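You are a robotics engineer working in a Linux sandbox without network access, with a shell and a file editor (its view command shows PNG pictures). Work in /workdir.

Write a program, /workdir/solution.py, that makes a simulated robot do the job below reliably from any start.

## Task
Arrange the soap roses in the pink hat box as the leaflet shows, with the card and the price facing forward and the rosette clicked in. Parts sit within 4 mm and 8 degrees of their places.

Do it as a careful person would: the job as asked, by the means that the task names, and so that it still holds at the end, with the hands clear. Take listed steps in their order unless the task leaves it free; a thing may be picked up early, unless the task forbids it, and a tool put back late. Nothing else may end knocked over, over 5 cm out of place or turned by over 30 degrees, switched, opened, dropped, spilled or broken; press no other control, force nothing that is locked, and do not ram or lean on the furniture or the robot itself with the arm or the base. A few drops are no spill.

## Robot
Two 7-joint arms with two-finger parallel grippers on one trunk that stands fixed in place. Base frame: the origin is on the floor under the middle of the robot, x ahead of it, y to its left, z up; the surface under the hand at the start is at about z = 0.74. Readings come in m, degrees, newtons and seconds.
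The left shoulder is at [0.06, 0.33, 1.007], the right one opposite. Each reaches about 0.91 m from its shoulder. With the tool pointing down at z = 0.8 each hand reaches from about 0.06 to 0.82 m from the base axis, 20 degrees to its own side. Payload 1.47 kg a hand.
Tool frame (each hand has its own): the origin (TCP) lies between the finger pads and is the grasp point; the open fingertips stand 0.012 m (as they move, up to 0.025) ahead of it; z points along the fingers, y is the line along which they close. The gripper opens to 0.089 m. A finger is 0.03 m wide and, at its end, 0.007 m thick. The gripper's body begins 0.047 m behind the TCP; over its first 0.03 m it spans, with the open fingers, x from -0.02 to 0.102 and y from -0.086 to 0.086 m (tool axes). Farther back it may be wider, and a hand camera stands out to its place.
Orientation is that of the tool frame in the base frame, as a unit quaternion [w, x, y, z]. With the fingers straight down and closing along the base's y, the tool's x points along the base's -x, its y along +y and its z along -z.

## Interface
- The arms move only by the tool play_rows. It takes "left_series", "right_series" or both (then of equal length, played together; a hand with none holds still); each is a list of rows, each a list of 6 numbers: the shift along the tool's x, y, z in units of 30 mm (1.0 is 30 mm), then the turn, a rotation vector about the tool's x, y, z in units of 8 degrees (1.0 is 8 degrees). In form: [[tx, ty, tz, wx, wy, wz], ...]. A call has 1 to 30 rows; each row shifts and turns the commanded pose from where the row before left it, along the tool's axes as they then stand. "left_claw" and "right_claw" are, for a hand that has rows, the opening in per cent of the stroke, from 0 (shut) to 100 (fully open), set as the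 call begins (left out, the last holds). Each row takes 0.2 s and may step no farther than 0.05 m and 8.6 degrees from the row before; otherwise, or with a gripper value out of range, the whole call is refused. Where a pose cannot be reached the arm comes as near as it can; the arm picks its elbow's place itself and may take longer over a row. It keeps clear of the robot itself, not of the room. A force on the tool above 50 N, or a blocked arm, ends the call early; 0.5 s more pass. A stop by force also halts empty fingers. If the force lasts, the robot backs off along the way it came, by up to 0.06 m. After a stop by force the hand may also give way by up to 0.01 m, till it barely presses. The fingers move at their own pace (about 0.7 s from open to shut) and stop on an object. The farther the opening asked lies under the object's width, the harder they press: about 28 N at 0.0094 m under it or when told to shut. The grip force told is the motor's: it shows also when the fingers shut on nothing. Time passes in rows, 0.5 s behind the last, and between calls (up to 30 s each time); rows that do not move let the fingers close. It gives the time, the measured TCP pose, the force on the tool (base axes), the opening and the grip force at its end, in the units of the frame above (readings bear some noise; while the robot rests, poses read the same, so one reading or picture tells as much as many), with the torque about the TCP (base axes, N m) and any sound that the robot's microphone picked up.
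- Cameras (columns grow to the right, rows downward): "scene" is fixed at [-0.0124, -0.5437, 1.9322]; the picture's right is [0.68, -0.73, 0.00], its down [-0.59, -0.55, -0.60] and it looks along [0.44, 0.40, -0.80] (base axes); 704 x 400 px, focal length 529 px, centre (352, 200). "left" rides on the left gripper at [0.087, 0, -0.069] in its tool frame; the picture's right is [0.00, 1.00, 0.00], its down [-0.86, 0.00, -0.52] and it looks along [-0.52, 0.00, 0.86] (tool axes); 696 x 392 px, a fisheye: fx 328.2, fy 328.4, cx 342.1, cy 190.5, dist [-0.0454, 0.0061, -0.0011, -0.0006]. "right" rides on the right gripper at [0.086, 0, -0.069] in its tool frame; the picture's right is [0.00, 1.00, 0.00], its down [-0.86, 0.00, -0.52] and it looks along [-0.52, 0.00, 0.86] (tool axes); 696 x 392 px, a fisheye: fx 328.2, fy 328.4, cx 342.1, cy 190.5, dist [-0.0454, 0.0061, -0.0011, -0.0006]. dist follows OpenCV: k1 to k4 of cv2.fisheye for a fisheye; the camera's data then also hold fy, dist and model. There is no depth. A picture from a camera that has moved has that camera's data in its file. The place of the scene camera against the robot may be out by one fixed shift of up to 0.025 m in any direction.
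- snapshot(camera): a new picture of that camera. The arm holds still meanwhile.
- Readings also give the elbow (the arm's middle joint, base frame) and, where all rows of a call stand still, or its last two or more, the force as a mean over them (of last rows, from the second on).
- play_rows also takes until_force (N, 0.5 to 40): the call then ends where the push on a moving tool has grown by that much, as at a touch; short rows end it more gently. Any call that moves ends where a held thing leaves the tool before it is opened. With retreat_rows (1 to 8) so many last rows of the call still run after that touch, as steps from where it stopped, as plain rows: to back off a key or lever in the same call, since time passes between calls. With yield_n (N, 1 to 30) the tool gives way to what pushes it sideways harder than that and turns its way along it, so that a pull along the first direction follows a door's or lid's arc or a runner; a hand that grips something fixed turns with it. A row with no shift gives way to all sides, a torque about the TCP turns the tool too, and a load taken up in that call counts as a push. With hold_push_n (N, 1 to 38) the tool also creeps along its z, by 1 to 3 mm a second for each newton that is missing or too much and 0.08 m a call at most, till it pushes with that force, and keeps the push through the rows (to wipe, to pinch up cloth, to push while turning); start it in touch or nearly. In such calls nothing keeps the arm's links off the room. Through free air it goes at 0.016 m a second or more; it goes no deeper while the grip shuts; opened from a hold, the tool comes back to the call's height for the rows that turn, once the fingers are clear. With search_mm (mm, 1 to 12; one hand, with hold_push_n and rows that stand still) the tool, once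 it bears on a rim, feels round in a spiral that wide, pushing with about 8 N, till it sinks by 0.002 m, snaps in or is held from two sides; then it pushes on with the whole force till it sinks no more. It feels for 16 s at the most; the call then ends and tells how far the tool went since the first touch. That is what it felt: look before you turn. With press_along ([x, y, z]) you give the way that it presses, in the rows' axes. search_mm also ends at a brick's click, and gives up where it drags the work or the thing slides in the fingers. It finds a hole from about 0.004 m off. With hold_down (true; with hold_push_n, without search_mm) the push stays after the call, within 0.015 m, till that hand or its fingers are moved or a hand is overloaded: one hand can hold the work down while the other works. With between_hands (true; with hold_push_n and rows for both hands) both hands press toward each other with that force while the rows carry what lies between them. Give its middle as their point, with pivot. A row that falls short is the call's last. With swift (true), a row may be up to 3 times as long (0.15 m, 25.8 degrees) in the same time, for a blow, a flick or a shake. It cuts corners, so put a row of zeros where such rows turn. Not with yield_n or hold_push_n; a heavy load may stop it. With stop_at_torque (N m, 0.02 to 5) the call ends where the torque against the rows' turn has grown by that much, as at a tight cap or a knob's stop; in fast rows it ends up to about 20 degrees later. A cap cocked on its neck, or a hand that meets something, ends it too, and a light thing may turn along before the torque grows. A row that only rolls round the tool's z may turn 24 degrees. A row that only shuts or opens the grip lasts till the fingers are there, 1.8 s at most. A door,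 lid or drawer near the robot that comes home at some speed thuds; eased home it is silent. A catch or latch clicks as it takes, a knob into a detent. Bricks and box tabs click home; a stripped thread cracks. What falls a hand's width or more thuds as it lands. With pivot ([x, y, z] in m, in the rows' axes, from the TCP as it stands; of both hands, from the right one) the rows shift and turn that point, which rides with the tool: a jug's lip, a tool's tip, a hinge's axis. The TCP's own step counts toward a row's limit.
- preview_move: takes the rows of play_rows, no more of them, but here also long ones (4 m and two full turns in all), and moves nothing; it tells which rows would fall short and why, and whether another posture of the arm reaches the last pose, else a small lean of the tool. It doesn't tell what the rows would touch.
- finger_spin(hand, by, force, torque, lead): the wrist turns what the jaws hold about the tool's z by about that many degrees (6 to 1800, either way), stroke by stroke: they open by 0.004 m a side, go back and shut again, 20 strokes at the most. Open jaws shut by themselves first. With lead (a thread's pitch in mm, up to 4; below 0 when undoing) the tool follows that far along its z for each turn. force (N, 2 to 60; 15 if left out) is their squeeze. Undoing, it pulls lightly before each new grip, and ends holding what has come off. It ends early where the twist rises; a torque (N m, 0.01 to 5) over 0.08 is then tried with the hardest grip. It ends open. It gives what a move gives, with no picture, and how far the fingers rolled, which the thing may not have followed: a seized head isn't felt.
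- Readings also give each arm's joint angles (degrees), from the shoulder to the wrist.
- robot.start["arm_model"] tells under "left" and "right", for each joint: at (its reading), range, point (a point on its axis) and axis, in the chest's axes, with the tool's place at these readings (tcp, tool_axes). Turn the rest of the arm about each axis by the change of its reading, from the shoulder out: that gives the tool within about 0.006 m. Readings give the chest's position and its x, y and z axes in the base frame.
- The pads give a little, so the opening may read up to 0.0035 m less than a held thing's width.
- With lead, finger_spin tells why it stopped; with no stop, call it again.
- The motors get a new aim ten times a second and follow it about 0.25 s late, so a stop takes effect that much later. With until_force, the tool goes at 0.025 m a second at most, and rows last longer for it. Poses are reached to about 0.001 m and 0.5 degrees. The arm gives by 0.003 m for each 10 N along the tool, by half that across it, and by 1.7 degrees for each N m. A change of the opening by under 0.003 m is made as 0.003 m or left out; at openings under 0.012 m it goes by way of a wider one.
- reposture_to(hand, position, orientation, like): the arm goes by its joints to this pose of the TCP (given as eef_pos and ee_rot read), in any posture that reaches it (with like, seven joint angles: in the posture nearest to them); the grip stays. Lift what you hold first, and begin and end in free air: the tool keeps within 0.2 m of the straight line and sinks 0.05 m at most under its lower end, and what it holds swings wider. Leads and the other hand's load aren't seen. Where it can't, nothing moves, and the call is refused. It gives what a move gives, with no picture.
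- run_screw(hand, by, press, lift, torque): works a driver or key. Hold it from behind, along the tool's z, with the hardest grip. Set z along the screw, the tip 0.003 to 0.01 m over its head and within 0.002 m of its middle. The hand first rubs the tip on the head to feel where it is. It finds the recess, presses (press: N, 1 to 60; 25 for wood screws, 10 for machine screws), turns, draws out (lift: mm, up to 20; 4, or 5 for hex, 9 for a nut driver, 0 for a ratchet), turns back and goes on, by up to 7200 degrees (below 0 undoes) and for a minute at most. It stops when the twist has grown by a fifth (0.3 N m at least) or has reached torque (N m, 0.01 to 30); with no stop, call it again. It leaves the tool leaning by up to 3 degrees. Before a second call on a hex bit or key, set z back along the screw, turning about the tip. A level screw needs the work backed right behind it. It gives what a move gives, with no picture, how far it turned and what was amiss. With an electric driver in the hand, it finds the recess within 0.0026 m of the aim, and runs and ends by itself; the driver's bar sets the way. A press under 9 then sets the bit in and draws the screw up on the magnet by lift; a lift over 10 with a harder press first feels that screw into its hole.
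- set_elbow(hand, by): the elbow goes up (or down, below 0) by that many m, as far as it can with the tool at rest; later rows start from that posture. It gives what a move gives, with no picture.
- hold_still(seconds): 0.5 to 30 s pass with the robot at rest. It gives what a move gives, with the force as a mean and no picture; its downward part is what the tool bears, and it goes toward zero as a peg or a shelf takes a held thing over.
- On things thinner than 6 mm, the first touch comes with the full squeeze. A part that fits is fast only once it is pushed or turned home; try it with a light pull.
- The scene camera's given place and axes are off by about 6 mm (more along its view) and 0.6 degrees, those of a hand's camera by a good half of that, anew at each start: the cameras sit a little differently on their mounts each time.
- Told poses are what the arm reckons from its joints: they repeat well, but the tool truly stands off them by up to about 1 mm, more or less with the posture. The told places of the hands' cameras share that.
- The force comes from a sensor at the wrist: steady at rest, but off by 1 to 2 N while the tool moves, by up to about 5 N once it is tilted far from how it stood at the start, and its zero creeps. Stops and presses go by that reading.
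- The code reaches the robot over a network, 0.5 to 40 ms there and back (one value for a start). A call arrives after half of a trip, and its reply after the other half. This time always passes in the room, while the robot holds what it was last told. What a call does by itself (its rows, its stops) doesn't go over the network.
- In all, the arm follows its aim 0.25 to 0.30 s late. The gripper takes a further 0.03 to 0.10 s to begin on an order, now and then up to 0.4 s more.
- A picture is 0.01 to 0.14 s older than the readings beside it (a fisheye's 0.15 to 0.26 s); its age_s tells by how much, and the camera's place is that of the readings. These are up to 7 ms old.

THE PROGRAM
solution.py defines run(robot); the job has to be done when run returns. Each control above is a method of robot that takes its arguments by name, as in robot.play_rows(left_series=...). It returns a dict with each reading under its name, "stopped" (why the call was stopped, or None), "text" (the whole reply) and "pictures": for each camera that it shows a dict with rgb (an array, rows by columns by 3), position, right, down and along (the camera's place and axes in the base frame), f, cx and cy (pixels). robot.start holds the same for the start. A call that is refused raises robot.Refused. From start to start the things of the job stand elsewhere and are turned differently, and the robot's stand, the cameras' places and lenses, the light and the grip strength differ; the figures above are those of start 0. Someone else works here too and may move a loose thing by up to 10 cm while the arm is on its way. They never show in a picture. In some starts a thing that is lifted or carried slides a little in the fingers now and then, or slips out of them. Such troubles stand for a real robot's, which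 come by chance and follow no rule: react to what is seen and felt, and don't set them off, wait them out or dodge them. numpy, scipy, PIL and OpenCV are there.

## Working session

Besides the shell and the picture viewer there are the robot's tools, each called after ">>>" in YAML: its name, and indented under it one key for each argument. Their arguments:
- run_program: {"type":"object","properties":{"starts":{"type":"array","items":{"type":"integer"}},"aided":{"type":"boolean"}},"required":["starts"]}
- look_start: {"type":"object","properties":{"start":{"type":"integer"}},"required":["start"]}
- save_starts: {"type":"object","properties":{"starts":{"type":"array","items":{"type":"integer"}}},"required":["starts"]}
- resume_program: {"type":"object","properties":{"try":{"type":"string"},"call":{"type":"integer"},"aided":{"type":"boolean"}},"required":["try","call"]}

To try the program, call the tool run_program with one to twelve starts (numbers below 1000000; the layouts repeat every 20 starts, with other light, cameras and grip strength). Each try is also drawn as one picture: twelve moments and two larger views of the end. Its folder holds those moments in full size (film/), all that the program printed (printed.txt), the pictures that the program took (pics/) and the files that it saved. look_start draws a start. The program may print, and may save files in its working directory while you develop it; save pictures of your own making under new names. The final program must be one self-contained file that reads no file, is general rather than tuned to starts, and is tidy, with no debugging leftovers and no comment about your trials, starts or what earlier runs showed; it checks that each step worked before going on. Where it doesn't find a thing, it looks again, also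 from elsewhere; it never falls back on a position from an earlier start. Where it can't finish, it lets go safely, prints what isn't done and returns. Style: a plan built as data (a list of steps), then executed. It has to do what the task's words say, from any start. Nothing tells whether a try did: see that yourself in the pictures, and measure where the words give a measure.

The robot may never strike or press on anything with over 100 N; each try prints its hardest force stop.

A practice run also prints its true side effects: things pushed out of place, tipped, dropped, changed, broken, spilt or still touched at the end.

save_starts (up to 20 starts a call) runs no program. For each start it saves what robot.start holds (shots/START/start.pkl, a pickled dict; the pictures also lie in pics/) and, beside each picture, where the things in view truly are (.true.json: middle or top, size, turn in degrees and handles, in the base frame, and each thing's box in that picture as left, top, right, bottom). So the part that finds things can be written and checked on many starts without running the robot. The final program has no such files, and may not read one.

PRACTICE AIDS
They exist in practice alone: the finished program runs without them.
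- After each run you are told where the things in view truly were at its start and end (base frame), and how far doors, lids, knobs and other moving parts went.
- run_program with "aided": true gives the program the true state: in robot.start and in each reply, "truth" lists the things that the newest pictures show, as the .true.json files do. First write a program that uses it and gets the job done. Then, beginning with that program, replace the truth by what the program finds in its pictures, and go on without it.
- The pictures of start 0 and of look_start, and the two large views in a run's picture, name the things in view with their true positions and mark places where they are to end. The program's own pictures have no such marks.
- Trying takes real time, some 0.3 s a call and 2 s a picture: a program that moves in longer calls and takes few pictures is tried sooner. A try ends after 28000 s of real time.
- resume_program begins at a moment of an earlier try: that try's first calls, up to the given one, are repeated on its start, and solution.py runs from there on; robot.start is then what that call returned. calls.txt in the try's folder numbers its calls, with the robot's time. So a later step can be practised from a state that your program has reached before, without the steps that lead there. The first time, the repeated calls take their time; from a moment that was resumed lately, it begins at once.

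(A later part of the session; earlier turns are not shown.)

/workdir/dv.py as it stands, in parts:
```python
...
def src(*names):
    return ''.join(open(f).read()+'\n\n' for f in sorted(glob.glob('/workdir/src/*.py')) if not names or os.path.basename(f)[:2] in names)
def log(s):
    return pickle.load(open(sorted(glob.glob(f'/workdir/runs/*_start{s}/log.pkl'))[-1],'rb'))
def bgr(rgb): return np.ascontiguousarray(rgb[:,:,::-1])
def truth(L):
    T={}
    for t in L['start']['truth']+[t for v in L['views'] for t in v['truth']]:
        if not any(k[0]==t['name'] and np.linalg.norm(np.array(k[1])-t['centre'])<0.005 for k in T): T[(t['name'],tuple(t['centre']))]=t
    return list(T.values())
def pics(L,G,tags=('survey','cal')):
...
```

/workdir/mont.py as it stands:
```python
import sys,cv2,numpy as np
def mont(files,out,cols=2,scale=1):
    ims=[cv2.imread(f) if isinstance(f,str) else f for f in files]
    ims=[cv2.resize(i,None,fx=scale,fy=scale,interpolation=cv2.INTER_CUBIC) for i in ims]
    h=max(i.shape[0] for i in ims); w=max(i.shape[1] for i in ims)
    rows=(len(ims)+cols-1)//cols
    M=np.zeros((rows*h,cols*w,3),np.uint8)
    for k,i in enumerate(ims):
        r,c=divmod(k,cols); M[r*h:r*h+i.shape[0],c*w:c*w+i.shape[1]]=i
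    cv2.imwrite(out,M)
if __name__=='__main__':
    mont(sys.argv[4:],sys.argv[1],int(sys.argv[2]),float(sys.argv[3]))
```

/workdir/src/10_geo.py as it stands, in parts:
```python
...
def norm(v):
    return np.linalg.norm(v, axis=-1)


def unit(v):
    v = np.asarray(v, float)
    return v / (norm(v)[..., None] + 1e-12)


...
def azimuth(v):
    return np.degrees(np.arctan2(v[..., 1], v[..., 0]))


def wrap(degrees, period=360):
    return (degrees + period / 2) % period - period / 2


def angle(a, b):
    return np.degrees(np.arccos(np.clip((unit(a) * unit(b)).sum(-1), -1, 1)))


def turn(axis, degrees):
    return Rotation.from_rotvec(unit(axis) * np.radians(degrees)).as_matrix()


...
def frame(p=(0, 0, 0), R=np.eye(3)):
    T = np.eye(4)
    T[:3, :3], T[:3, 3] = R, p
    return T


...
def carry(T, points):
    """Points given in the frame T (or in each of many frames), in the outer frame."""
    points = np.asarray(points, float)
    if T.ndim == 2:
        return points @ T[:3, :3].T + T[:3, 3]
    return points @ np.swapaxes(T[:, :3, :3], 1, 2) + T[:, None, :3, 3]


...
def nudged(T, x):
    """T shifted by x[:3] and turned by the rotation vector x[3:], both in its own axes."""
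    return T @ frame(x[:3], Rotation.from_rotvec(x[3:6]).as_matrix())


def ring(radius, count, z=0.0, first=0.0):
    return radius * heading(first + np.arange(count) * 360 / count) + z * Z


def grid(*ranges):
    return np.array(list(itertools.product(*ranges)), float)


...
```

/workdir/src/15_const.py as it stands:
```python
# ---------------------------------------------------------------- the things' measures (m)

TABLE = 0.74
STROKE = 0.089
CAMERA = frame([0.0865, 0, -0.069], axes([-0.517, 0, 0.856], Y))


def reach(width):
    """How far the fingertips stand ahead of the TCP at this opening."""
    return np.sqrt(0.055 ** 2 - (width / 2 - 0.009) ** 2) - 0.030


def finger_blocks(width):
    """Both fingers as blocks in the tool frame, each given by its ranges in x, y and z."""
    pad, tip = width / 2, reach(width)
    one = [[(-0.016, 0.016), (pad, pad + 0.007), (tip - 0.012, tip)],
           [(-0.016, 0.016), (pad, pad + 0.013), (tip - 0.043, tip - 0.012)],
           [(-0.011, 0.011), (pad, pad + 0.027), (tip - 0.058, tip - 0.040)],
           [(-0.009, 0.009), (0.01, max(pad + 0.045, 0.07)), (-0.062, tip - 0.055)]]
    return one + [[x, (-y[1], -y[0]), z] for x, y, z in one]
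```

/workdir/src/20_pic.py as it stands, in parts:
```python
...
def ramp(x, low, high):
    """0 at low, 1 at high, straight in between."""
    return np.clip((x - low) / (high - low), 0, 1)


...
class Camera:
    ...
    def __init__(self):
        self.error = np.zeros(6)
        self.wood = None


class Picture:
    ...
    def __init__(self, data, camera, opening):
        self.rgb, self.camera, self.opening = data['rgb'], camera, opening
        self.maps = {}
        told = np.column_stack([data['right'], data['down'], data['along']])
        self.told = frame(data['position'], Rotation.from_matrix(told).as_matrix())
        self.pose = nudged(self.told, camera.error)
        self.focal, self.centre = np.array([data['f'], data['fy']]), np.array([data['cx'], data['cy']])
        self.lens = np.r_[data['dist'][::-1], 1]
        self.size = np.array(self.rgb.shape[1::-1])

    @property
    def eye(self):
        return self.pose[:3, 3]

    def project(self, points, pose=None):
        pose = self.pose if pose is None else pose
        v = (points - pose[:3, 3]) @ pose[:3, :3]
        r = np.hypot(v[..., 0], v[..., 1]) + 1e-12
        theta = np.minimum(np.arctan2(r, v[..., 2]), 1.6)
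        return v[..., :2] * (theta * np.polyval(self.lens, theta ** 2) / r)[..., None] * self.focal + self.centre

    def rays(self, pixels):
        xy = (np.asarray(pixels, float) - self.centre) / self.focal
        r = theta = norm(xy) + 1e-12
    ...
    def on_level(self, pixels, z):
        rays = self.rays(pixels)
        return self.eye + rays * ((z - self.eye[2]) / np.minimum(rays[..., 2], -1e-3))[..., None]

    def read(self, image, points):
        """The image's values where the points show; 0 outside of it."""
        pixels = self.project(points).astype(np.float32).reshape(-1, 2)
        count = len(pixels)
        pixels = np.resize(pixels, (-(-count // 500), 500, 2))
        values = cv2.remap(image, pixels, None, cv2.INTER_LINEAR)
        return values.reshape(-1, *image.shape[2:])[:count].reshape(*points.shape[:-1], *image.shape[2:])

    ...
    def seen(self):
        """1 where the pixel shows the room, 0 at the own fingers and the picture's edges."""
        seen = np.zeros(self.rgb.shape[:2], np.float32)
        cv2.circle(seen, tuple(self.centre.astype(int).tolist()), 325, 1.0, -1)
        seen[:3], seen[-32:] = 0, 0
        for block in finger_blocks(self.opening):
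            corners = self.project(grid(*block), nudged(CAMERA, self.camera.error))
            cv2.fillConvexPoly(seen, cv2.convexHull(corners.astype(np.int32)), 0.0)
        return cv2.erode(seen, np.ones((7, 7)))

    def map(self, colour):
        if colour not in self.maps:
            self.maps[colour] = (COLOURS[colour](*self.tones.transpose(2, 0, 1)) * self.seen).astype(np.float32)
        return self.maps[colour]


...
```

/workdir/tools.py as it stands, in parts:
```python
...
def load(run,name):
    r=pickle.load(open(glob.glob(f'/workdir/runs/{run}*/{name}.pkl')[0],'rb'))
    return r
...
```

View /workdir/v/a.png

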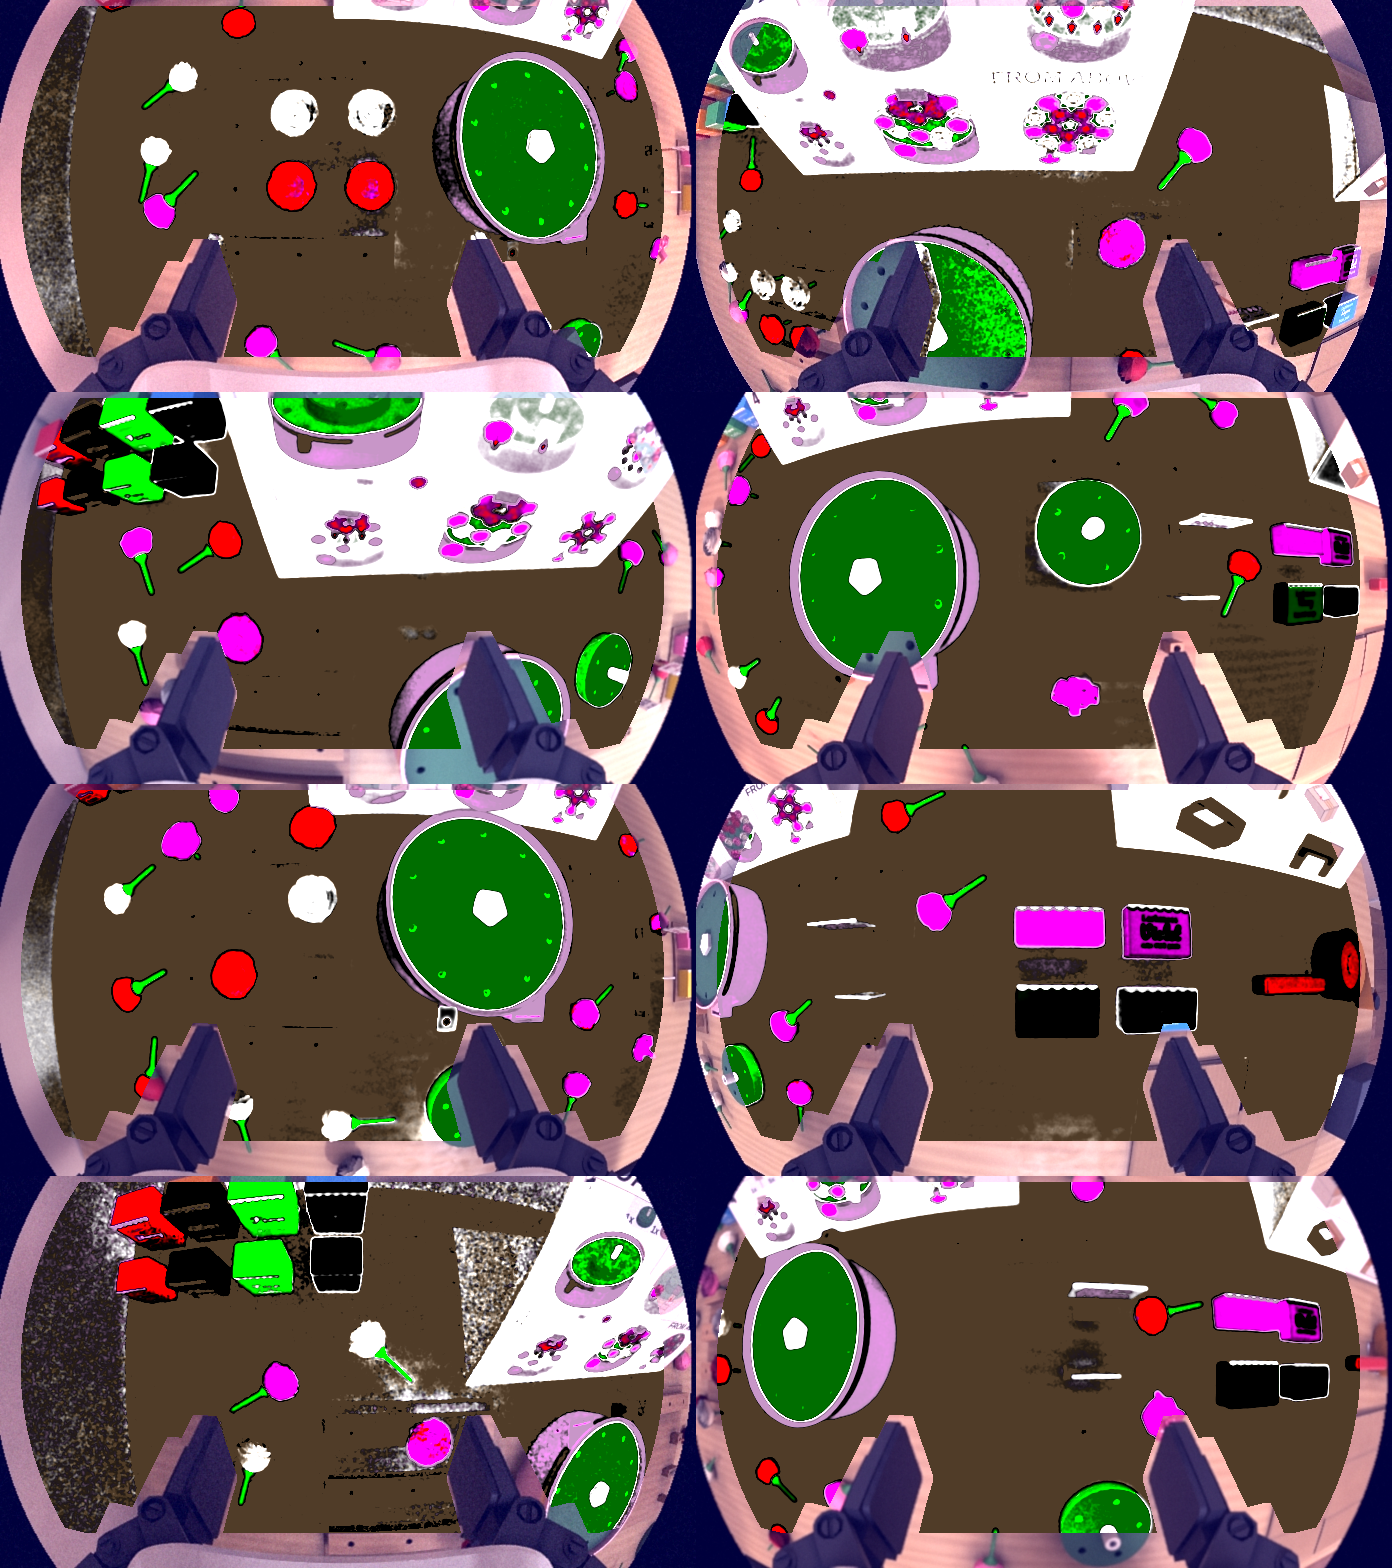

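```bash
cd /workdir && sed -i 's/return cv2.erode(seen, np.ones((7, 7)))/return cv2.erode(seen, np.ones((11, 11)))/' src/20_pic.py && python3 - <<'E'
s=open('/workdir/src/15_const.py').read()
s=s.replace('''TABLE = 0.74
''','''TABLE = 0.74

# The box's frame: origin in the middle of the foam's top, x to the box's front, z up.
FOAM = TABLE + 0.070
BOX_RADIUS, RIM = 0.0985, 0.012
OUTER_HOLES = ring(0.0775, 10)
KEY_TOP = 0.010
SOCKET = np.array([0.1048, -0.0397, 0.006])
POCKET = np.array([0.1000, 0.0467, 0.006])

# The riser's frame: origin in the middle of its top, x to one of its holes.
RISER_RADIUS, RISER_HEIGHT, TUBE = 0.0515, 0.030, 0.028
INNER_HOLES = ring(0.036, 5)

''')
open('/workdir/src/15_const.py','w').write(s)
E
cat > src/30_find.py <<'E'
# ---------------------------------------------------------------- finding things

def level_grid(centre, half, step):
    offsets = np.arange(-round(half / step), round(half / step) + 1) * step
    return centre + offsets[:, None, None] * X + offsets[None, :, None] * Y


def table_grid(z, step):
    x, y = np.arange(0.17, 0.95, step), np.arange(-0.62, 0.62, step)
    return x[:, None, None] * X + y[None, :, None] * Y + z * Z


def disc(radius, hollow=-1.0):
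    """A round mask; its measures are in cells."""
    n = int(np.ceil(radius))
    r = np.hypot(*np.mgrid[-n:n + 1, -n:n + 1])
    return ((r <= radius) & (r > hollow)).astype(np.uint8)


def spread(image, mask):
    return cv2.filter2D(image.astype(np.float32), -1, mask / mask.sum())


def peaks(score, least, apart):
    """The cells where the score is highest within so many cells, best first."""
    cells = np.argwhere((score >= cv2.dilate(score, disc(apart))) & (score > least))
    kept = []
    for cell in sorted(cells.tolist(), key=lambda c: -score[c[0], c[1]]):
        if all(np.hypot(cell[0] - k[0], cell[1] - k[1]) > apart for k in kept):
            kept.append(tuple(cell))
    return kept


def vote(pictures, colour, points):
    """How well the points have this colour in the pictures that show them, near and steep views first."""
    total, weights = 0.0, 1e-3
    for picture in pictures:
        sight = picture.eye - points
        weight = (np.maximum(sight[..., 2], 0) * 0.3 / (sight ** 2).sum(-1)) ** 2
        total = total + weight * picture.read(picture.map(colour), points)
        weights = weights + weight * picture.read(picture.seen, points)
    return total / weights


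def find_holes(picture, centre, half):
    """The pixels of the middles of the holes in the foam on the level of centre."""
    step = 0.0005
    points = level_grid(centre, half, step)
    light = picture.read(picture.tones, points)[..., 0].copy()
    green = picture.read(picture.map('green'), points)
    around = cv2.morphologyEx(light, cv2.MORPH_CLOSE, disc(0.007 / step))
    around = np.minimum(around, spread(light * green, disc(16, 12)) / (spread(green, disc(16, 12)) + 1e-3) + 0.08)
    count, labels, stats, middles = cv2.connectedComponentsWithStats((light < around - 0.24).astype(np.uint8))
    rim = spread(green, disc(0.0062 / step, 0.0045 / step))
    found = []
    for (_, _, w, h, area), (j, i) in zip(stats[1:], middles[1:]):
        if 130 < area < 360 and area > 0.62 * w * h and max(w, h) < 1.35 * min(w, h) and rim[round(i), round(j)] > 0.8:
            found.append(points[0, 0] + step * (i * X + j * Y))
    return picture.project(np.reshape(found, (-1, 3)))


def pair_holes(picture, pixels, holes, within):
    """Which of the holes show at which of the pixels."""
    if not len(pixels):
        return np.zeros(0, int), pixels
    gaps = norm(picture.on_level(pixels, holes[:, 2].mean())[None] - holes[:, None])
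    near = gaps.min(1) < within
    return np.flatnonzero(near), pixels[gaps.argmin(1)[near]]


def ring_of_holes(spots, holes, pose, within):
    """The level pose near the given one that lays most of the holes on the spots, turned as little as may be."""
    radius, pitch = norm(holes[0]), 360 / len(holes)
    best, most = None, 0
    for a, b in itertools.permutations(spots[:24], 2):
        half = norm(b - a) / 2
        if 0.25 * radius < half < 0.97 * radius:
            centre = (a + b) / 2 + np.cross(Z, unit(b - a)) * np.sqrt(radius ** 2 - half ** 2)
            swing = wrap(azimuth(a - centre) - azimuth(pose[:3, 0]), pitch)
            trial = frame(centre, turn(Z, azimuth(pose[:3, 0]) + swing))
            hits = ramp(norm(carry(trial, holes)[:, None] - spots[None]).min(1), 0.006, 0.002).sum()
            if hits > most and norm(centre - pose[:3, 3]) < within:
                best, most = trial, hits
    return best, most


def fit_holes(sightings, holes, pose, slack):
    """Refines a pose by the holes' pixels in each picture; slack tells how far it may give in each way."""
    pairs = []
    for within in (0.008, 0.003):
        pairs = [(p, *pair_holes(p, pixels, carry(pose, holes), within)) for p, pixels in sightings]

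        def misfit(x):
            placed = carry(nudged(pose, x * slack), holes)
            return np.concatenate([(p.project(placed[k]) - pixels).ravel() for p, k, pixels in pairs] + [0.4 * x])

        pose = nudged(pose, least_squares(misfit, np.zeros(6), loss='soft_l1').x * slack)
    return pose, sum(len(k) for _, k, _ in pairs)


def fit_ring(pictures, holes, pose, slack, within=0.03):
    """The pose of a ring of holes near the given pose and the number of sightings that bear it out."""
    sightings = [(p, find_holes(p, pose[:3, 3], norm(holes[0]) + within + 0.01)) for p in pictures]
    trials = [ring_of_holes(p.on_level(pixels, pose[2, 3]), holes, pose, within) for p, pixels in sightings]
    best, most = max(trials, key=lambda trial: trial[1])
    return fit_holes(sightings, holes, best, slack) if most > 2.5 else (pose, 0)


def nearest_views(pictures, point, count):
    shown = [p for p in pictures if p.read(p.seen, point + ring(0.02, 6)).mean() > 0.8]
    return sorted(shown, key=lambda p: norm(p.eye - point))[:count]


def box_front(pictures, box):
    """Of the ten ways to lay the ring of holes, the one with the price's pocket and the socket in place."""
    pocket = POCKET + grid([-0.003, 0.003], [-0.01, 0, 0.01, 0.016], [0])
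    scores, trials = [], [box @ frame(R=turn(Z, 36 * k)) for k in range(10)]
    for trial in trials:
        socket = carry(trial, SOCKET + np.r_[[0 * Z], ring(0.0065, 6)])
        dips = [np.median(light[1:]) - light[0] for p in pictures if p.read(p.seen, socket).min() > 0.9
                for light in [p.read(p.tones, socket)[:, 0]]]
        scores.append(vote(pictures, 'box', carry(trial, pocket)).mean() + np.mean(np.clip(dips or [0], 0, 0.7)))
    print('front',np.round(scores,2))
    return trials[int(np.argmax(scores))]


def find_box(pictures):
    points = table_grid(FOAM, 0.006)
    foam = vote(pictures, 'foam', points)
    score = spread(foam, disc(15, 10)) - spread(foam, disc(22, 18))
    for cell in peaks(score, 0.2, 15)[:3]:
        views = nearest_views(pictures, points[cell], 4)
        if views:
            box, count = fit_ring(views, OUTER_HOLES, frame(points[cell]), [0.02, 0.02, 0.001, 0, 0, 0.3], 0.04)
            if count >= 6:
                return box_front(views, box)
    return None


def find_riser(pictures, box):
    points = table_grid(TABLE + RISER_HEIGHT + 0.004, 0.004)
    foam = vote(pictures, 'foam', points)
    score = spread(foam, disc(12, 4)) - spread(foam, disc(18, 15))
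    score[norm((points - box[:3, 3])[..., :2]) < BOX_RADIUS + 0.03] = 0
    for cell in peaks(score, 0.3, 12)[:3]:
        views = nearest_views(pictures, points[cell], 4)
        if views:
            riser, count = fit_ring(views, INNER_HOLES, frame(points[cell]), [0.02, 0.02, 0.01, 0.05, 0.05, 0.3])
            if count >= 4:
                return riser
    return None


def calibrate(pictures, box):
    """Learns how the cameras sit on their mounts from the box's holes; gives the box and the misfit in pixels."""
    cameras = list({id(p.camera): p.camera for p in pictures}.values())
    sightings = [(p, find_holes(p, box[:3, 3], 0.1)) for p in pictures]
    slack = np.r_[0.02, 0.02, 0.001, 0, 0, 0.2, np.tile([0.004] * 3 + [0.007] * 3, len(cameras))]
    x = np.r_[np.zeros(6), np.concatenate([c.error for c in cameras]) / slack[6:]]
    for within in (0.012, 0.004):
        holes = carry(nudged(box, x * slack), OUTER_HOLES)
        pairs = [(p, 6 + 6 * cameras.index(p.camera), *pair_holes(p, pixels, holes, within)) for p, pixels in sightings]

        def misfit(x):
            values = x * slack
            placed = carry(nudged(box, values), OUTER_HOLES)
            return np.concatenate([(p.project(placed[k], nudged(p.told, values[at:])) - pixels).ravel()
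                                   for p, at, k, pixels in pairs] + [x])

        x = least_squares(misfit, x, loss='soft_l1').x
        for k, camera in enumerate(cameras):
            camera.error = (x * slack)[6 + 6 * k:12 + 6 * k]
    print([len(k) for _,_,k,_ in pairs], np.std(misfit(x)[:-len(x)]).round(2))
    return nudged(box, x * slack)
E
python3 - <<'E'
s=open('/workdir/src/20_pic.py').read()
s=s.replace("        self.pose = nudged(self.told, camera.error)\n","")
s=s.replace('''    @property
    def eye(self):''','''    @property
    def pose(self):
        return self.told @ self.camera.offset

    @property
    def eye(self):''')
s=s.replace('''        self.error = np.zeros(6)
        self.wood = None''','''        self.error, self.offset = np.zeros(6), np.eye(4)
        self.wood = None''')
s=s.replace("nudged(CAMERA, self.camera.error)","CAMERA @ self.camera.offset")
s=s.replace("        pixels = np.resize(","        if not count:\n            return np.zeros(points.shape[:-1] + image.shape[2:])\n        pixels = np.resize(")
open('/workdir/src/20_pic.py','w').write(s)
s=open('/workdir/src/30_find.py').read()
s=s.replace("            camera.error = (x * slack)[6 + 6 * k:12 + 6 * k]\n","            camera.error = (x * slack)[6 + 6 * k:12 + 6 * k]\n            camera.offset = nudged(np.eye(4), camera.error)\n")
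open('/workdir/src/30_find.py','w').write(s)
E
cat > /tmp/c.py <<'E'
from dv import *
import time
exec(src())
CAL={}
for s in range(20,40):
    L=log(s); P,cams=pics(L,globals()); T=truth(L); S=[p for p in P if p.tag=='survey']
    t0=time.time(); box=find_box(S); t1=time.time()
    box=calibrate([p for p in P if p.tag=='cal']+nearest_views(S,box[:3,3],4),box); t2=time.time()
    ris=find_riser(S,box)
    tb=[t for t in T if t['name']=='pink hat box'][0]; tr=[t for t in T if 'riser' in t['name']][0]
    print(s,'box',((carry(box,[.007,0,-.029])-tb['centre'])*1000).round(1),wrap(azimuth(box[:3,0])+90-tb['yaw']).round(1),'riser',None if ris is None else (((carry(ris,[0,0,-.001])-tr['centre'])*1000).round(1),wrap(azimuth(ris[:3,0])+90-tr['yaw'],72).round(1),angle(ris[:3,2],Z).round(1),tr['tilt']),[(c.error[:3]*1000).round(1).tolist() for c in cams.values()],round(t1-t0,1),round(t2-t1,1))
    CAL[s]=({h:c.error for h,c in cams.items()},box,ris)
pickle.dump(CAL,open('cal.pkl','wb'))
E
python3 /tmp/c.py
```

```text
front [0.21 0.36 0.07 0.2  0.04 1.5  0.69 0.35 0.09 0.14]
[10, 10, 10, 10, 10, 10, 10, 10, 10, 10, 10, 10, 3, 4] 0.37
20 box [-2.4  0.5  0.3] -0.1 riser (array([-1. ,  1.1, -1.1]), np.float64(-0.4), np.float64(1.0), 0) [[3.4, -1.5, 2.3], [-1.3, 1.8, 2.8]] 0.5 0.9
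front [0.06 0.16 0.07 0.09 0.19 0.93 0.46 0.66 0.13 0.11]
[10, 10, 10, 10, 10, 10, 10, 10, 10, 10, 10, 10, 2, 0] 0.92
21 box [-1.6 -0.7 -0.1] -0.0 riser (array([-1.4,  0.6, -3.2]), np.float64(0.2), np.float64(1.2), 0) [[0.5, 4.1, -7.5], [2.2, -0.4, 0.8]] 0.4 0.8
front [0.16 0.44 0.17 0.11 0.06 0.91 0.3  0.27 0.18 0.11]
[10, 10, 10, 10, 10, 10, 10, 10, 10, 10, 10, 10, 2, 1] 0.56
22 box [-1.6 -1.1  0.3] 0.2 riser (array([-0.4, -0.1, -2. ]), np.float64(-0.5), np.float64(1.2), 0) [[-1.9, 6.2, -7.1], [-3.6, 1.2, -4.2]] 0.4 0.8
front [0.23 0.15 0.06 0.33 0.03 1.44 0.72 0.3  0.14 0.38]
[10, 10, 10, 10, 10, 10, 10, 10, 10, 10, 10, 9, 3, 2] 0.41
23 box [-0.  -2.4  0.7] -0.0 riser (array([-0.6, -2.3, -0.6]), np.float64(-0.2), np.float64(1.0), 0) [[-0.4, 0.4, 2.0], [1.8, 2.7, 6.4]] 0.4 0.8
front [0.2  0.1  0.07 0.23 0.05 1.32 0.7  0.85 0.03 0.05]
[10, 10, 10, 10, 10, 10, 10, 10, 10, 10, 9, 10, 2, 1] 0.51
24 box [-1.1  1.   0.3] 0.1 riser (array([-0.4,  1.8, -2.1]), np.float64(0.2), np.float64(0.4), 0) [[-0.1, 0.5, -0.0], [2.4, 0.4, 3.1]] 0.4 0.8
front [0.02 0.23 0.33 0.65 0.56 1.24 0.24 0.29 0.08 0.02]
[10, 10, 10, 10, 10, 10, 10, 10, 10, 10, 8, 10, 0, 1] 0.67
25 box [-1.1 -0.5  0.7] 0.1 riser (array([-1. , -0.2, -1.4]), np.float64(0.0), np.float64(0.4), 0) [[-1.8, 1.7, 0.9], [0.9, -2.5, 3.0]] 0.4 0.8
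front [0.97 0.08 0.06 0.04 0.04 0.06 0.15 0.11 0.07 0.01]
[10, 10, 10, 10, 10, 10, 10, 10, 10, 10, 9, 8, 0, 1] 0.39
26 box [0.4 0.5 0.2] 0.2 riser (array([ 0.7,  1.9, -2.2]), np.float64(-0.2), np.float64(1.3), 0) [[1.4, -2.1, 6.0], [4.9, 2.4, 6.2]] 0.4 0.8
front [0.13 0.19 0.04 0.26 0.03 1.11 0.78 0.51 0.08 0.03]
[10, 10, 10, 10, 10, 10, 10, 10, 10, 10, 10, 3, 10, 2] 0.86
27 box [-0.6  0.8 -0.2] 0.6 riser (array([-0. ,  1.2, -2.5]), np.float64(0.2), np.float64(0.3), 0) [[0.3, -1.5, 6.9], [1.3, 1.4, 2.1]] 0.4 0.8
front [0.26 0.2  0.09 0.08 0.05 1.67 0.59 0.67 0.16 0.06]
[10, 10, 10, 10, 10, 10, 10, 10, 10, 10, 10, 3, 10, 2] 1.01
28 box [ 0.8  0.1 -0.6] -0.0 riser (array([ 0.8, -0.5, -2.6]), np.float64(-0.7), np.float64(1.6), 0) [[1.1, -1.2, -0.2], [1.1, 1.9, 2.3]] 0.4 0.8
front [0.06 0.18 0.25 0.13 0.08 1.24 0.51 0.4  0.19 0.04]
[10, 10, 10, 10, 10, 10, 10, 10, 10, 10, 10, 10, 1, 2] 0.53
29 box [-1.  -0.1  0.1] -0.3 riser (array([-0.1,  1.5, -3.5]), np.float64(0.5), np.float64(5.1), 7) [[1.6, 2.7, -4.2], [-0.5, 0.0, 2.9]] 0.4 0.8
front [0.31 0.32 0.16 0.1  0.05 1.37 0.72 0.42 0.11 0.25]
[10, 10, 10, 10, 10, 10, 10, 10, 10, 10, 10, 10, 1] 0.4
30 box [-1.8 -0.5 -0. ] -0.2 riser (array([-1.2,  0.2, -2.1]), np.float64(0.2), np.float64(1.0), 0) [[-0.8, -0.2, 3.4], [-2.7, 3.5, 3.5]] 0.3 0.7
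front [0.35 0.22 0.04 0.12 0.05 1.31 0.59 0.55 0.06 0.39]
[10, 10, 10, 10, 10, 10, 10, 10, 10, 10, 10, 9, 2, 1] 0.42
31 box [ 0.3  1.2 -0.1] 0.3 riser (array([ 0.8,  0.1, -1.8]), np.float64(-0.4), np.float64(0.3), 0) [[-1.1, 1.8, 1.9], [1.3, -0.8, 1.1]] 0.4 0.8
front [1.38 0.21 0.12 0.1  0.03 0.03 0.63 0.53 0.02 0.09]
[10, 10, 10, 10, 10, 10, 10, 10, 10, 10, 10, 4, 9, 6] 0.49
32 box [-1.1  0.6 -1.1] 0.3 riser (array([-0.8,  0.3, -2.8]), np.float64(0.4), np.float64(0.6), 0) [[1.1, 2.0, -7.4], [1.9, 1.1, 4.2]] 0.4 0.8
front [0.21 0.12 0.1  0.17 0.29 1.3  0.63 0.77 0.04 0.22]
[10, 10, 10, 10, 10, 10, 10, 10, 10, 10, 10, 10, 3] 0.54
33 box [-1.3 -1.  -0.3] -0.2 riser (array([-0.5,  0.2, -3.1]), np.float64(0.1), np.float64(1.2), 0) [[1.2, 4.2, 1.9], [3.8, -0.1, 7.2]] 0.4 0.8
front [0.66 0.2  0.05 0.23 0.02 1.59 0.82 0.53 0.12 0.63]
[10, 10, 10, 10, 10, 10, 10, 10, 10, 10, 10, 10, 2] 0.4
34 box [-0.5 -1.5  0.2] 0.3 riser (array([-0. , -1.1, -1.4]), np.float64(-0.5), np.float64(0.4), 0) [[0.8, -1.7, 10.5], [0.9, 2.1, 2.6]] 0.3 0.7
front [0.16 0.1  1.39 0.05 0.   0.06 0.69 0.36 0.17 0.13]
[10, 10, 10, 10, 10, 10, 10, 10, 10, 10, 10, 10] 0.58
35 box [-0.8  1.1  0.2] 0.0 riser (array([-0.9,  1. , -1.8]), np.float64(-0.0), np.float64(1.2), 0) [[-0.0, -0.3, 4.2], [-0.6, 0.8, 8.0]] 0.4 0.7
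front [0.46 0.09 0.19 0.24 0.04 1.42 0.69 0.39 0.05 0.48]
[10, 10, 10, 10, 10, 10, 10, 10, 10, 10, 10, 10, 2] 0.54
36 box [1.5 0.  0.3] -0.3 riser (array([ 1.8,  0. , -2.7]), np.float64(-0.1), np.float64(1.2), 0) [[1.6, 2.3, 7.1], [2.5, -1.3, 8.0]] 0.3 0.7
front [0.07 0.18 0.14 0.13 0.03 1.68 0.57 0.69 0.19 0.18]
[10, 10, 10, 10, 10, 10, 10, 10, 10, 10, 10, 10, 4] 0.49
37 box [0.8 0.1 0.4] -0.4 riser (array([ 1.8,  0.6, -2.7]), np.float64(0.1), np.float64(1.4), 0) [[-1.2, -0.7, 0.7], [-1.0, -4.6, -2.0]] 0.3 0.7
front [0.5  0.06 0.3  0.2  0.15 1.34 0.57 0.34 0.18 0.16]
[10, 10, 10, 10, 10, 10, 10, 10, 10, 10, 10, 10, 2, 1] 0.39
38 box [ 0.2 -0.4  0.4] 0.0 riser (array([ 2.1,  0.5, -1.9]), np.float64(0.2), np.float64(4.6), 6) [[0.9, -4.8, -0.5], [-1.9, 3.8, -1.7]] 0.4 0.8
front [0.27 0.27 0.08 0.09 0.06 1.05 0.66 0.61 0.05 0.35]
[10, 10, 10, 10, 10, 10, 10, 10, 10, 10, 10, 4, 10, 3] 0.4
39 box [-1.1 -1.4 -0. ] -0.3 riser (array([-0.2, -0.6, -2.8]), np.float64(0.4), np.float64(1.3), 0) [[-1.9, -0.2, 1.2], [1.4, 5.9, -0.5]] 0.4 0.8
```

```bash
cd /workdir && cat >> dv.py <<'E'
def calibrated(s,G,tags=('survey','cal')):
    L=log(s); P,cams=pics(L,G,tags); e,box,ris=pickle.load(open('/workdir/cal.pkl','rb'))[s]
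    for h,c in cams.items(): c.error=e[h]; c.offset=G['nudged'](np.eye(4),e[h])
    return L,P,box,ris
E
cat > /tmp/c.py <<'E'
from dv import *
exec(src())
ims=[]
for s in (21,28,20):
    L,P,box,ris=calibrated(s,globals())
    H=carry(box,OUTER_HOLES)
    for p in [p for p in P if p.tag=='cal']+nearest_views([p for p in P if p.tag=='survey'],box[:3,3],2):
        px=find_holes(p,box[:3,3],.1); k,px=pair_holes(p,px,H,.004)
        e=px-p.project(H[k]); d=p.project(H[k]); d-=d.mean(0)
        print(s,p.hand,len(k),e.mean(0).round(2),e.std(0).round(2),'scale%',(100*(e*d).sum()/(d*d).sum()).round(2),'off',angle(p.eye-box[:3,3],Z).round(),np.round(p.reading[p.hand+'_joint angles']))
        if s!=20:
            row=[np.clip(p.read(bgr(p.rgb),level_grid(h,.008,.0002))*2.2,0,255).astype(np.uint8) for h in H]
            for r in row: cv2.circle(r,(40,40),21,(0,0,255),1)
            ims.append(np.hstack(row))
mont([np.vstack(ims[:12]),np.vstack(ims[12:])],'v/a.png',2,1)
E
python3 /tmp/c.py
```

```text
21 left 10 [-0.88 -0.99] [0.09 0.09] scale% 0.02 off 22.0 [   7.   26.    2.   98.   49.   66. -139.]
21 left 10 [-1.22 -0.9 ] [0.2  0.33] scale% 0.21 off 35.0 [  39.   41.   -1.   63.  -10.   86. -132.]
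21 left 10 [ 1.85 -0.08] [0.39 0.14] scale% -0.16 off 33.0 [30. 50. -1. 47.  1. 87. -1.]
21 left 10 [0.53 0.61] [0.18 0.11] scale% 0.0 off 22.0 [ 38.   7.   1. 129. -90.  30. 117.]
21 left 10 [-0.1   1.33] [0.27 0.38] scale% -0.4 off 20.0 [ 38.  16.   1. 106. -32.  49. 124.]
21 right 10 [ 1.56 -0.47] [0.28 0.18] scale% -0.14 off 20.0 [  11.   28.    4.   96.   50.   63. -136.]
21 right 10 [1.71 0.93] [0.37 0.2 ] scale% -0.02 off 37.0 [  41.   51.   -0.   46.  -10.   93. -130.]
21 right 10 [-1.05 -0.96] [0.37 0.3 ] scale% 0.4 off 35.0 [ 41.  50.  -2.  48. -13.  83.   4.]
21 right 10 [-0.64  0.61] [0.19 0.3 ] scale% -0.18 off 21.0 [ 42.  22.  -1.  99. -30.  53. 125.]
21 right 10 [-0.45 -0.04] [0.15 0.16] scale% -0.04 off 21.0 [ 36.   9.  -0. 127. -96.  18. 126.]
21 left 10 [0.16 0.2 ] [0.06 0.08] scale% 0.06 off 30.0 [ 22. -12.  -2. 138. -24.  26.  38.]
21 right 10 [-0.1  -0.03] [0.08 0.11] scale% 0.07 off 36.0 [ 22. -13.  -2. 138. -24.  27.  38.]
28 left 10 [0.68 0.93] [0.17 0.18] scale% 0.06 off 22.0 [  18.   27.    4.   86.   16.   70. -139.]
28 left 10 [-0.01  0.16] [0.18 0.2 ] scale% 0.12 off 20.0 [   9.   12.    1.  122.   72.   44. -103.]
28 left 10 [-0.21  1.83] [0.43 0.24] scale% -0.2 off 35.0 [ 32.  36.  -0.  71.  -3.  75. -57.]
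28 left 10 [-0.77 -1.66] [0.23 0.25] scale% 0.2 off 19.0 [ 36.  35.  -3.  74. -15.  73.  65.]
28 left 10 [ 0.93 -0.81] [0.16 0.45] scale% 0.37 off 36.0 [ 20.  39.  -2.  67.  11.  85. 128.]
28 right 10 [-1.93 -0.23] [0.29 0.12] scale% -0.02 off 20.0 [  12.   61.    7.   39.   35.   98. -138.]
28 right 10 [-0.08  1.1 ] [0.26 0.22] scale% 0.23 off 36.0 [ 38.  14.  -0. 119. -13.  19. -54.]
28 right 10 [0.01 1.43] [0.27 0.19] scale% -0.07 off 33.0 [ 20.  57.   2.  42.  28.  87. -29.]
28 right 10 [ 1.54 -1.  ] [0.16 0.32] scale% 0.09 off 20.0 [ 56.  57.  -2.  46. -41.  91.  86.]
28 right 10 [-0.07 -1.42] [0.15 0.42] scale% 0.31 off 34.0 [ 26.  52.   1.  45.  11.  92. 137.]
28 left 10 [-0.37 -0.18] [0.37 0.2 ] scale% 0.49 off 26.0 [ 19. -12.   0. 138. -23.  26.  38.]
28 left 3 [-1.27 -1.06] [0.22 0.08] scale% 0.54 off 30.0 [ 19.  22.  -0.  97. -18.  33.  32.]
20 left 10 [-0.45 -0.12] [0.12 0.18] scale% -0.12 off 21.0 [   7.   28.    1.   95.   49.   68. -140.]
20 left 10 [-0.32  0.17] [0.34 0.26] scale% 0.2 off 36.0 [  36.   41.   -0.   63.  -11.   85. -133.]
20 left 10 [ 0.56 -0.4 ] [0.08 0.2 ] scale% 0.08 off 35.0 [29. 52. -2. 45.  1. 88. -2.]
20 left 10 [0.3  0.04] [0.16 0.3 ] scale% 0.18 off 21.0 [ 37.   7.  -0. 129. -92.  28. 118.]
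20 left 10 [0.06 0.37] [0.09 0.33] scale% -0.21 off 20.0 [ 36.  16.   0. 106. -31.  48. 122.]
20 right 10 [-0.21 -0.25] [0.16 0.19] scale% 0.09 off 21.0 [  13.   30.    2.   92.   50.   63. -134.]
20 right 10 [ 0.15 -0.55] [0.1  0.11] scale% -0.0 off 34.0 [ 37.  61.   0.  29.  -4.  93. -53.]
20 right 10 [-0.27 -0.25] [0.23 0.15] scale% 0.02 off 18.0 [33. 33.  0. 79. -1. 57.  4.]
20 right 10 [0.   0.48] [0.18 0.32] scale% 0.09 off 20.0 [ 44.  25.  -2.  94. -29.  54. 124.]
20 right 10 [0.34 0.59] [0.27 0.23] scale% -0.07 off 35.0 [ 24.  55.   2.  39.   9.  94. 137.]
20 left 10 [-0.12  0.03] [0.26 0.11] scale% 0.29 off 28.0 [ 22. -12.  -2. 138. -24.  26.  39.]
20 right 10 [0.05 0.06] [0.17 0.16] scale% 0.1 off 39.0 [ 20. -13.  -0. 139. -23.  26.  38.]
```

```bash
cd /workdir && python3 - <<'E'
s=open('/workdir/src/30_find.py').read()
i=s.index('def calibrate')
s=s[:i]+'''def calibrate(camera, pictures, box):
    """Learns how a camera sits on its mount from the box's holes; gives the misfit that is left, in pixels."""
    sightings = [(p, find_holes(p, box[:3, 3], 0.1)) for p in pictures]
    slack = np.r_[0.02, 0.02, 0.001, 0, 0, 0.2, [0.004] * 3, [0.007] * 3]
    x = np.zeros(12)
    for within in (0.015, 0.004):
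        holes = carry(nudged(box, x * slack), OUTER_HOLES)
        pairs = [(p, *pair_holes(p, pixels, holes, within)) for p, pixels in sightings]

        def misfit(x):
            placed, offset = carry(nudged(box, x * slack), OUTER_HOLES), nudged(np.eye(4), (x * slack)[6:])
            return np.concatenate([(p.project(placed[k], p.told @ offset) - pixels).ravel()
                                   for p, k, pixels in pairs] + [x])

        x = least_squares(misfit, x, loss='soft_l1').x
        camera.offset = nudged(np.eye(4), (x * slack)[6:])
    camera.error=(x*slack)[6:]; camera.box=nudged(box,x*slack)
    return np.std(misfit(x)[:-12]) if sum(len(k) >= 5 for _, k, _ in pairs) >= 4 else np.inf
'''
s=s.replace("    print('front',np.round(scores,2))\n","")
open('/workdir/src/30_find.py','w').write(s)
E
cat > /tmp/c.py <<'E'
from dv import *
import time
exec(src())
CAL={}
for s in range(20,40):
    L=log(s); P,cams=pics(L,globals()); T=truth(L); S=[p for p in P if p.tag=='survey']
    box=find_box(S); tb=[t for t in T if t['name']=='pink hat box'][0]; tr=[t for t in T if 'riser' in t['name']][0]
    out=[]
    for h,c in cams.items():
        r=calibrate(c,[p for p in P if p.tag=='cal' and p.hand==h]+nearest_views([p for p in S if p.hand==h],box[:3,3],1),box)
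        out.append((round(float(r),2),((carry(c.box,[.007,0,-.029])-tb['centre'])*1000).round(1).tolist(),(c.error[:3]*1000).round(1).tolist()))
    box=find_box(S); ris=find_riser(S,box)
    print(s,out,((carry(ris,[0,0,-.001])-tr['centre'])*1000).round(1))
    CAL[s]=({h:c.error for h,c in cams.items()},box,ris)
pickle.dump(CAL,open('cal.pkl','wb'))
E
python3 /tmp/c.py
```

```text
20 [(0.26, [-2.3, 0.2, 0.1], [3.5, -1.6, 2.4]), (0.26, [-2.4, 0.9, -0.1], [-1.2, 1.5, 3.1])] [-1.   1.2 -1.1]
21 [(0.38, [-2.0, -1.7, -0.1], [-0.2, 3.5, -7.7]), (0.33, [-1.1, 0.2, -0.4], [2.5, -0.9, 1.2])] [-1.2  1.  -3.2]
22 [(0.25, [-1.2, -1.6, 0.3], [-2.3, 5.8, -7.0]), (0.27, [-1.9, -0.6, 0.1], [-3.8, 0.9, -4.2])] [-0.3 -0.3 -1.6]
23 [(0.25, [0.3, -2.3, 0.8], [-0.3, 0.7, 2.0]), (0.29, [-0.4, -2.5, 0.6], [1.4, 2.4, 6.5])] [-0.8 -2.2 -0.9]
24 [(0.24, [-1.6, 1.2, 0.8], [-0.4, 0.5, -0.4]), (0.29, [-0.6, 0.8, -0.0], [2.5, 0.1, 3.5])] [-0.5  1.7 -2.6]
25 [(0.31, [-1.1, -1.2, 1.1], [-1.9, 1.5, 0.6]), (0.25, [-1.1, 0.1, -0.2], [1.1, -3.1, 3.7])] [-1.  -0.1 -1.4]
26 [(0.26, [0.1, 0.6, 0.4], [1.3, -2.2, 5.8]), (0.25, [0.7, 0.5, -0.2], [4.8, 2.3, 6.6])] [ 0.5  1.9 -2.4]
27 [(0.32, [-1.5, 1.0, 0.2], [0.6, -1.5, 7.0]), (0.24, [0.4, 0.6, -1.0], [1.0, 1.8, 2.7])] [ 0.3  1.  -3.3]
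28 [(0.33, [1.2, 1.2, 0.4], [1.8, 0.1, -1.0]), (0.31, [0.4, -1.0, -0.1], [0.6, 2.3, 2.0])] [ 0.7 -1.  -2.9]
29 [(0.24, [-0.9, -0.7, 0.1], [1.4, 2.4, -4.3]), (0.22, [-1.1, 0.5, -0.4], [-0.2, -0.3, 3.3])] [-0.   1.6 -3.8]
30 [(0.23, [-1.8, -0.9, 0.2], [-0.9, -0.2, 3.3]), (0.28, [-1.7, -0.2, -0.3], [-2.6, 3.1, 3.7])] [-1.2  0.4 -2.2]
31 [(0.29, [0.3, 1.5, -0.1], [-0.5, 2.1, 1.9]), (0.32, [0.1, 0.8, 0.6], [0.9, -0.0, 0.5])] [ 0.9  0.4 -2.2]
32 [(0.34, [-1.3, 0.4, -1.9], [0.9, 1.5, -6.8]), (0.24, [-1.0, 0.6, -0.0], [2.2, 1.7, 3.4])] [-0.9  0.4 -2.2]
33 [(0.23, [-1.9, -1.1, -0.1], [1.3, 4.2, 1.6]), (0.31, [-0.7, -0.9, 0.1], [4.2, 0.1, 6.8])] [-0.4  0.1 -2.4]
34 [(0.24, [-0.1, -1.5, 0.4], [0.6, -1.8, 10.3]), (0.28, [-0.9, -1.5, 0.3], [0.8, 1.9, 2.5])] [-0.1 -1.  -1.4]
35 [(0.22, [-1.4, 1.2, 0.2], [0.3, -0.3, 4.2]), (0.22, [-0.2, 0.9, 0.4], [-0.3, 0.6, 8.1])] [-0.6  0.8 -1.9]
36 [(0.24, [2.0, 0.3, 0.9], [1.7, 2.7, 6.6]), (0.27, [0.9, 0.0, 0.2], [2.5, -1.3, 8.2])] [ 1.5  0.1 -3. ]
37 [(0.28, [0.7, 0.7, 1.3], [-0.8, -0.1, -0.1]), (0.28, [0.8, -0.2, 0.2], [-1.2, -4.6, -2.0])] [ 1.9  0.4 -2.9]
38 [(0.19, [0.3, -0.8, 0.3], [0.7, -5.1, -0.5]), (0.24, [0.3, -0.0, 0.3], [-2.0, 3.7, -1.7])] [ 2.2  0.5 -1.9]
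39 [(0.33, [-1.1, -1.7, -0.2], [-2.2, -0.1, 1.4]), (0.27, [-1.1, -1.0, 0.0], [1.5, 5.8, -0.6])] [-0.2 -0.4 -2.6]
```

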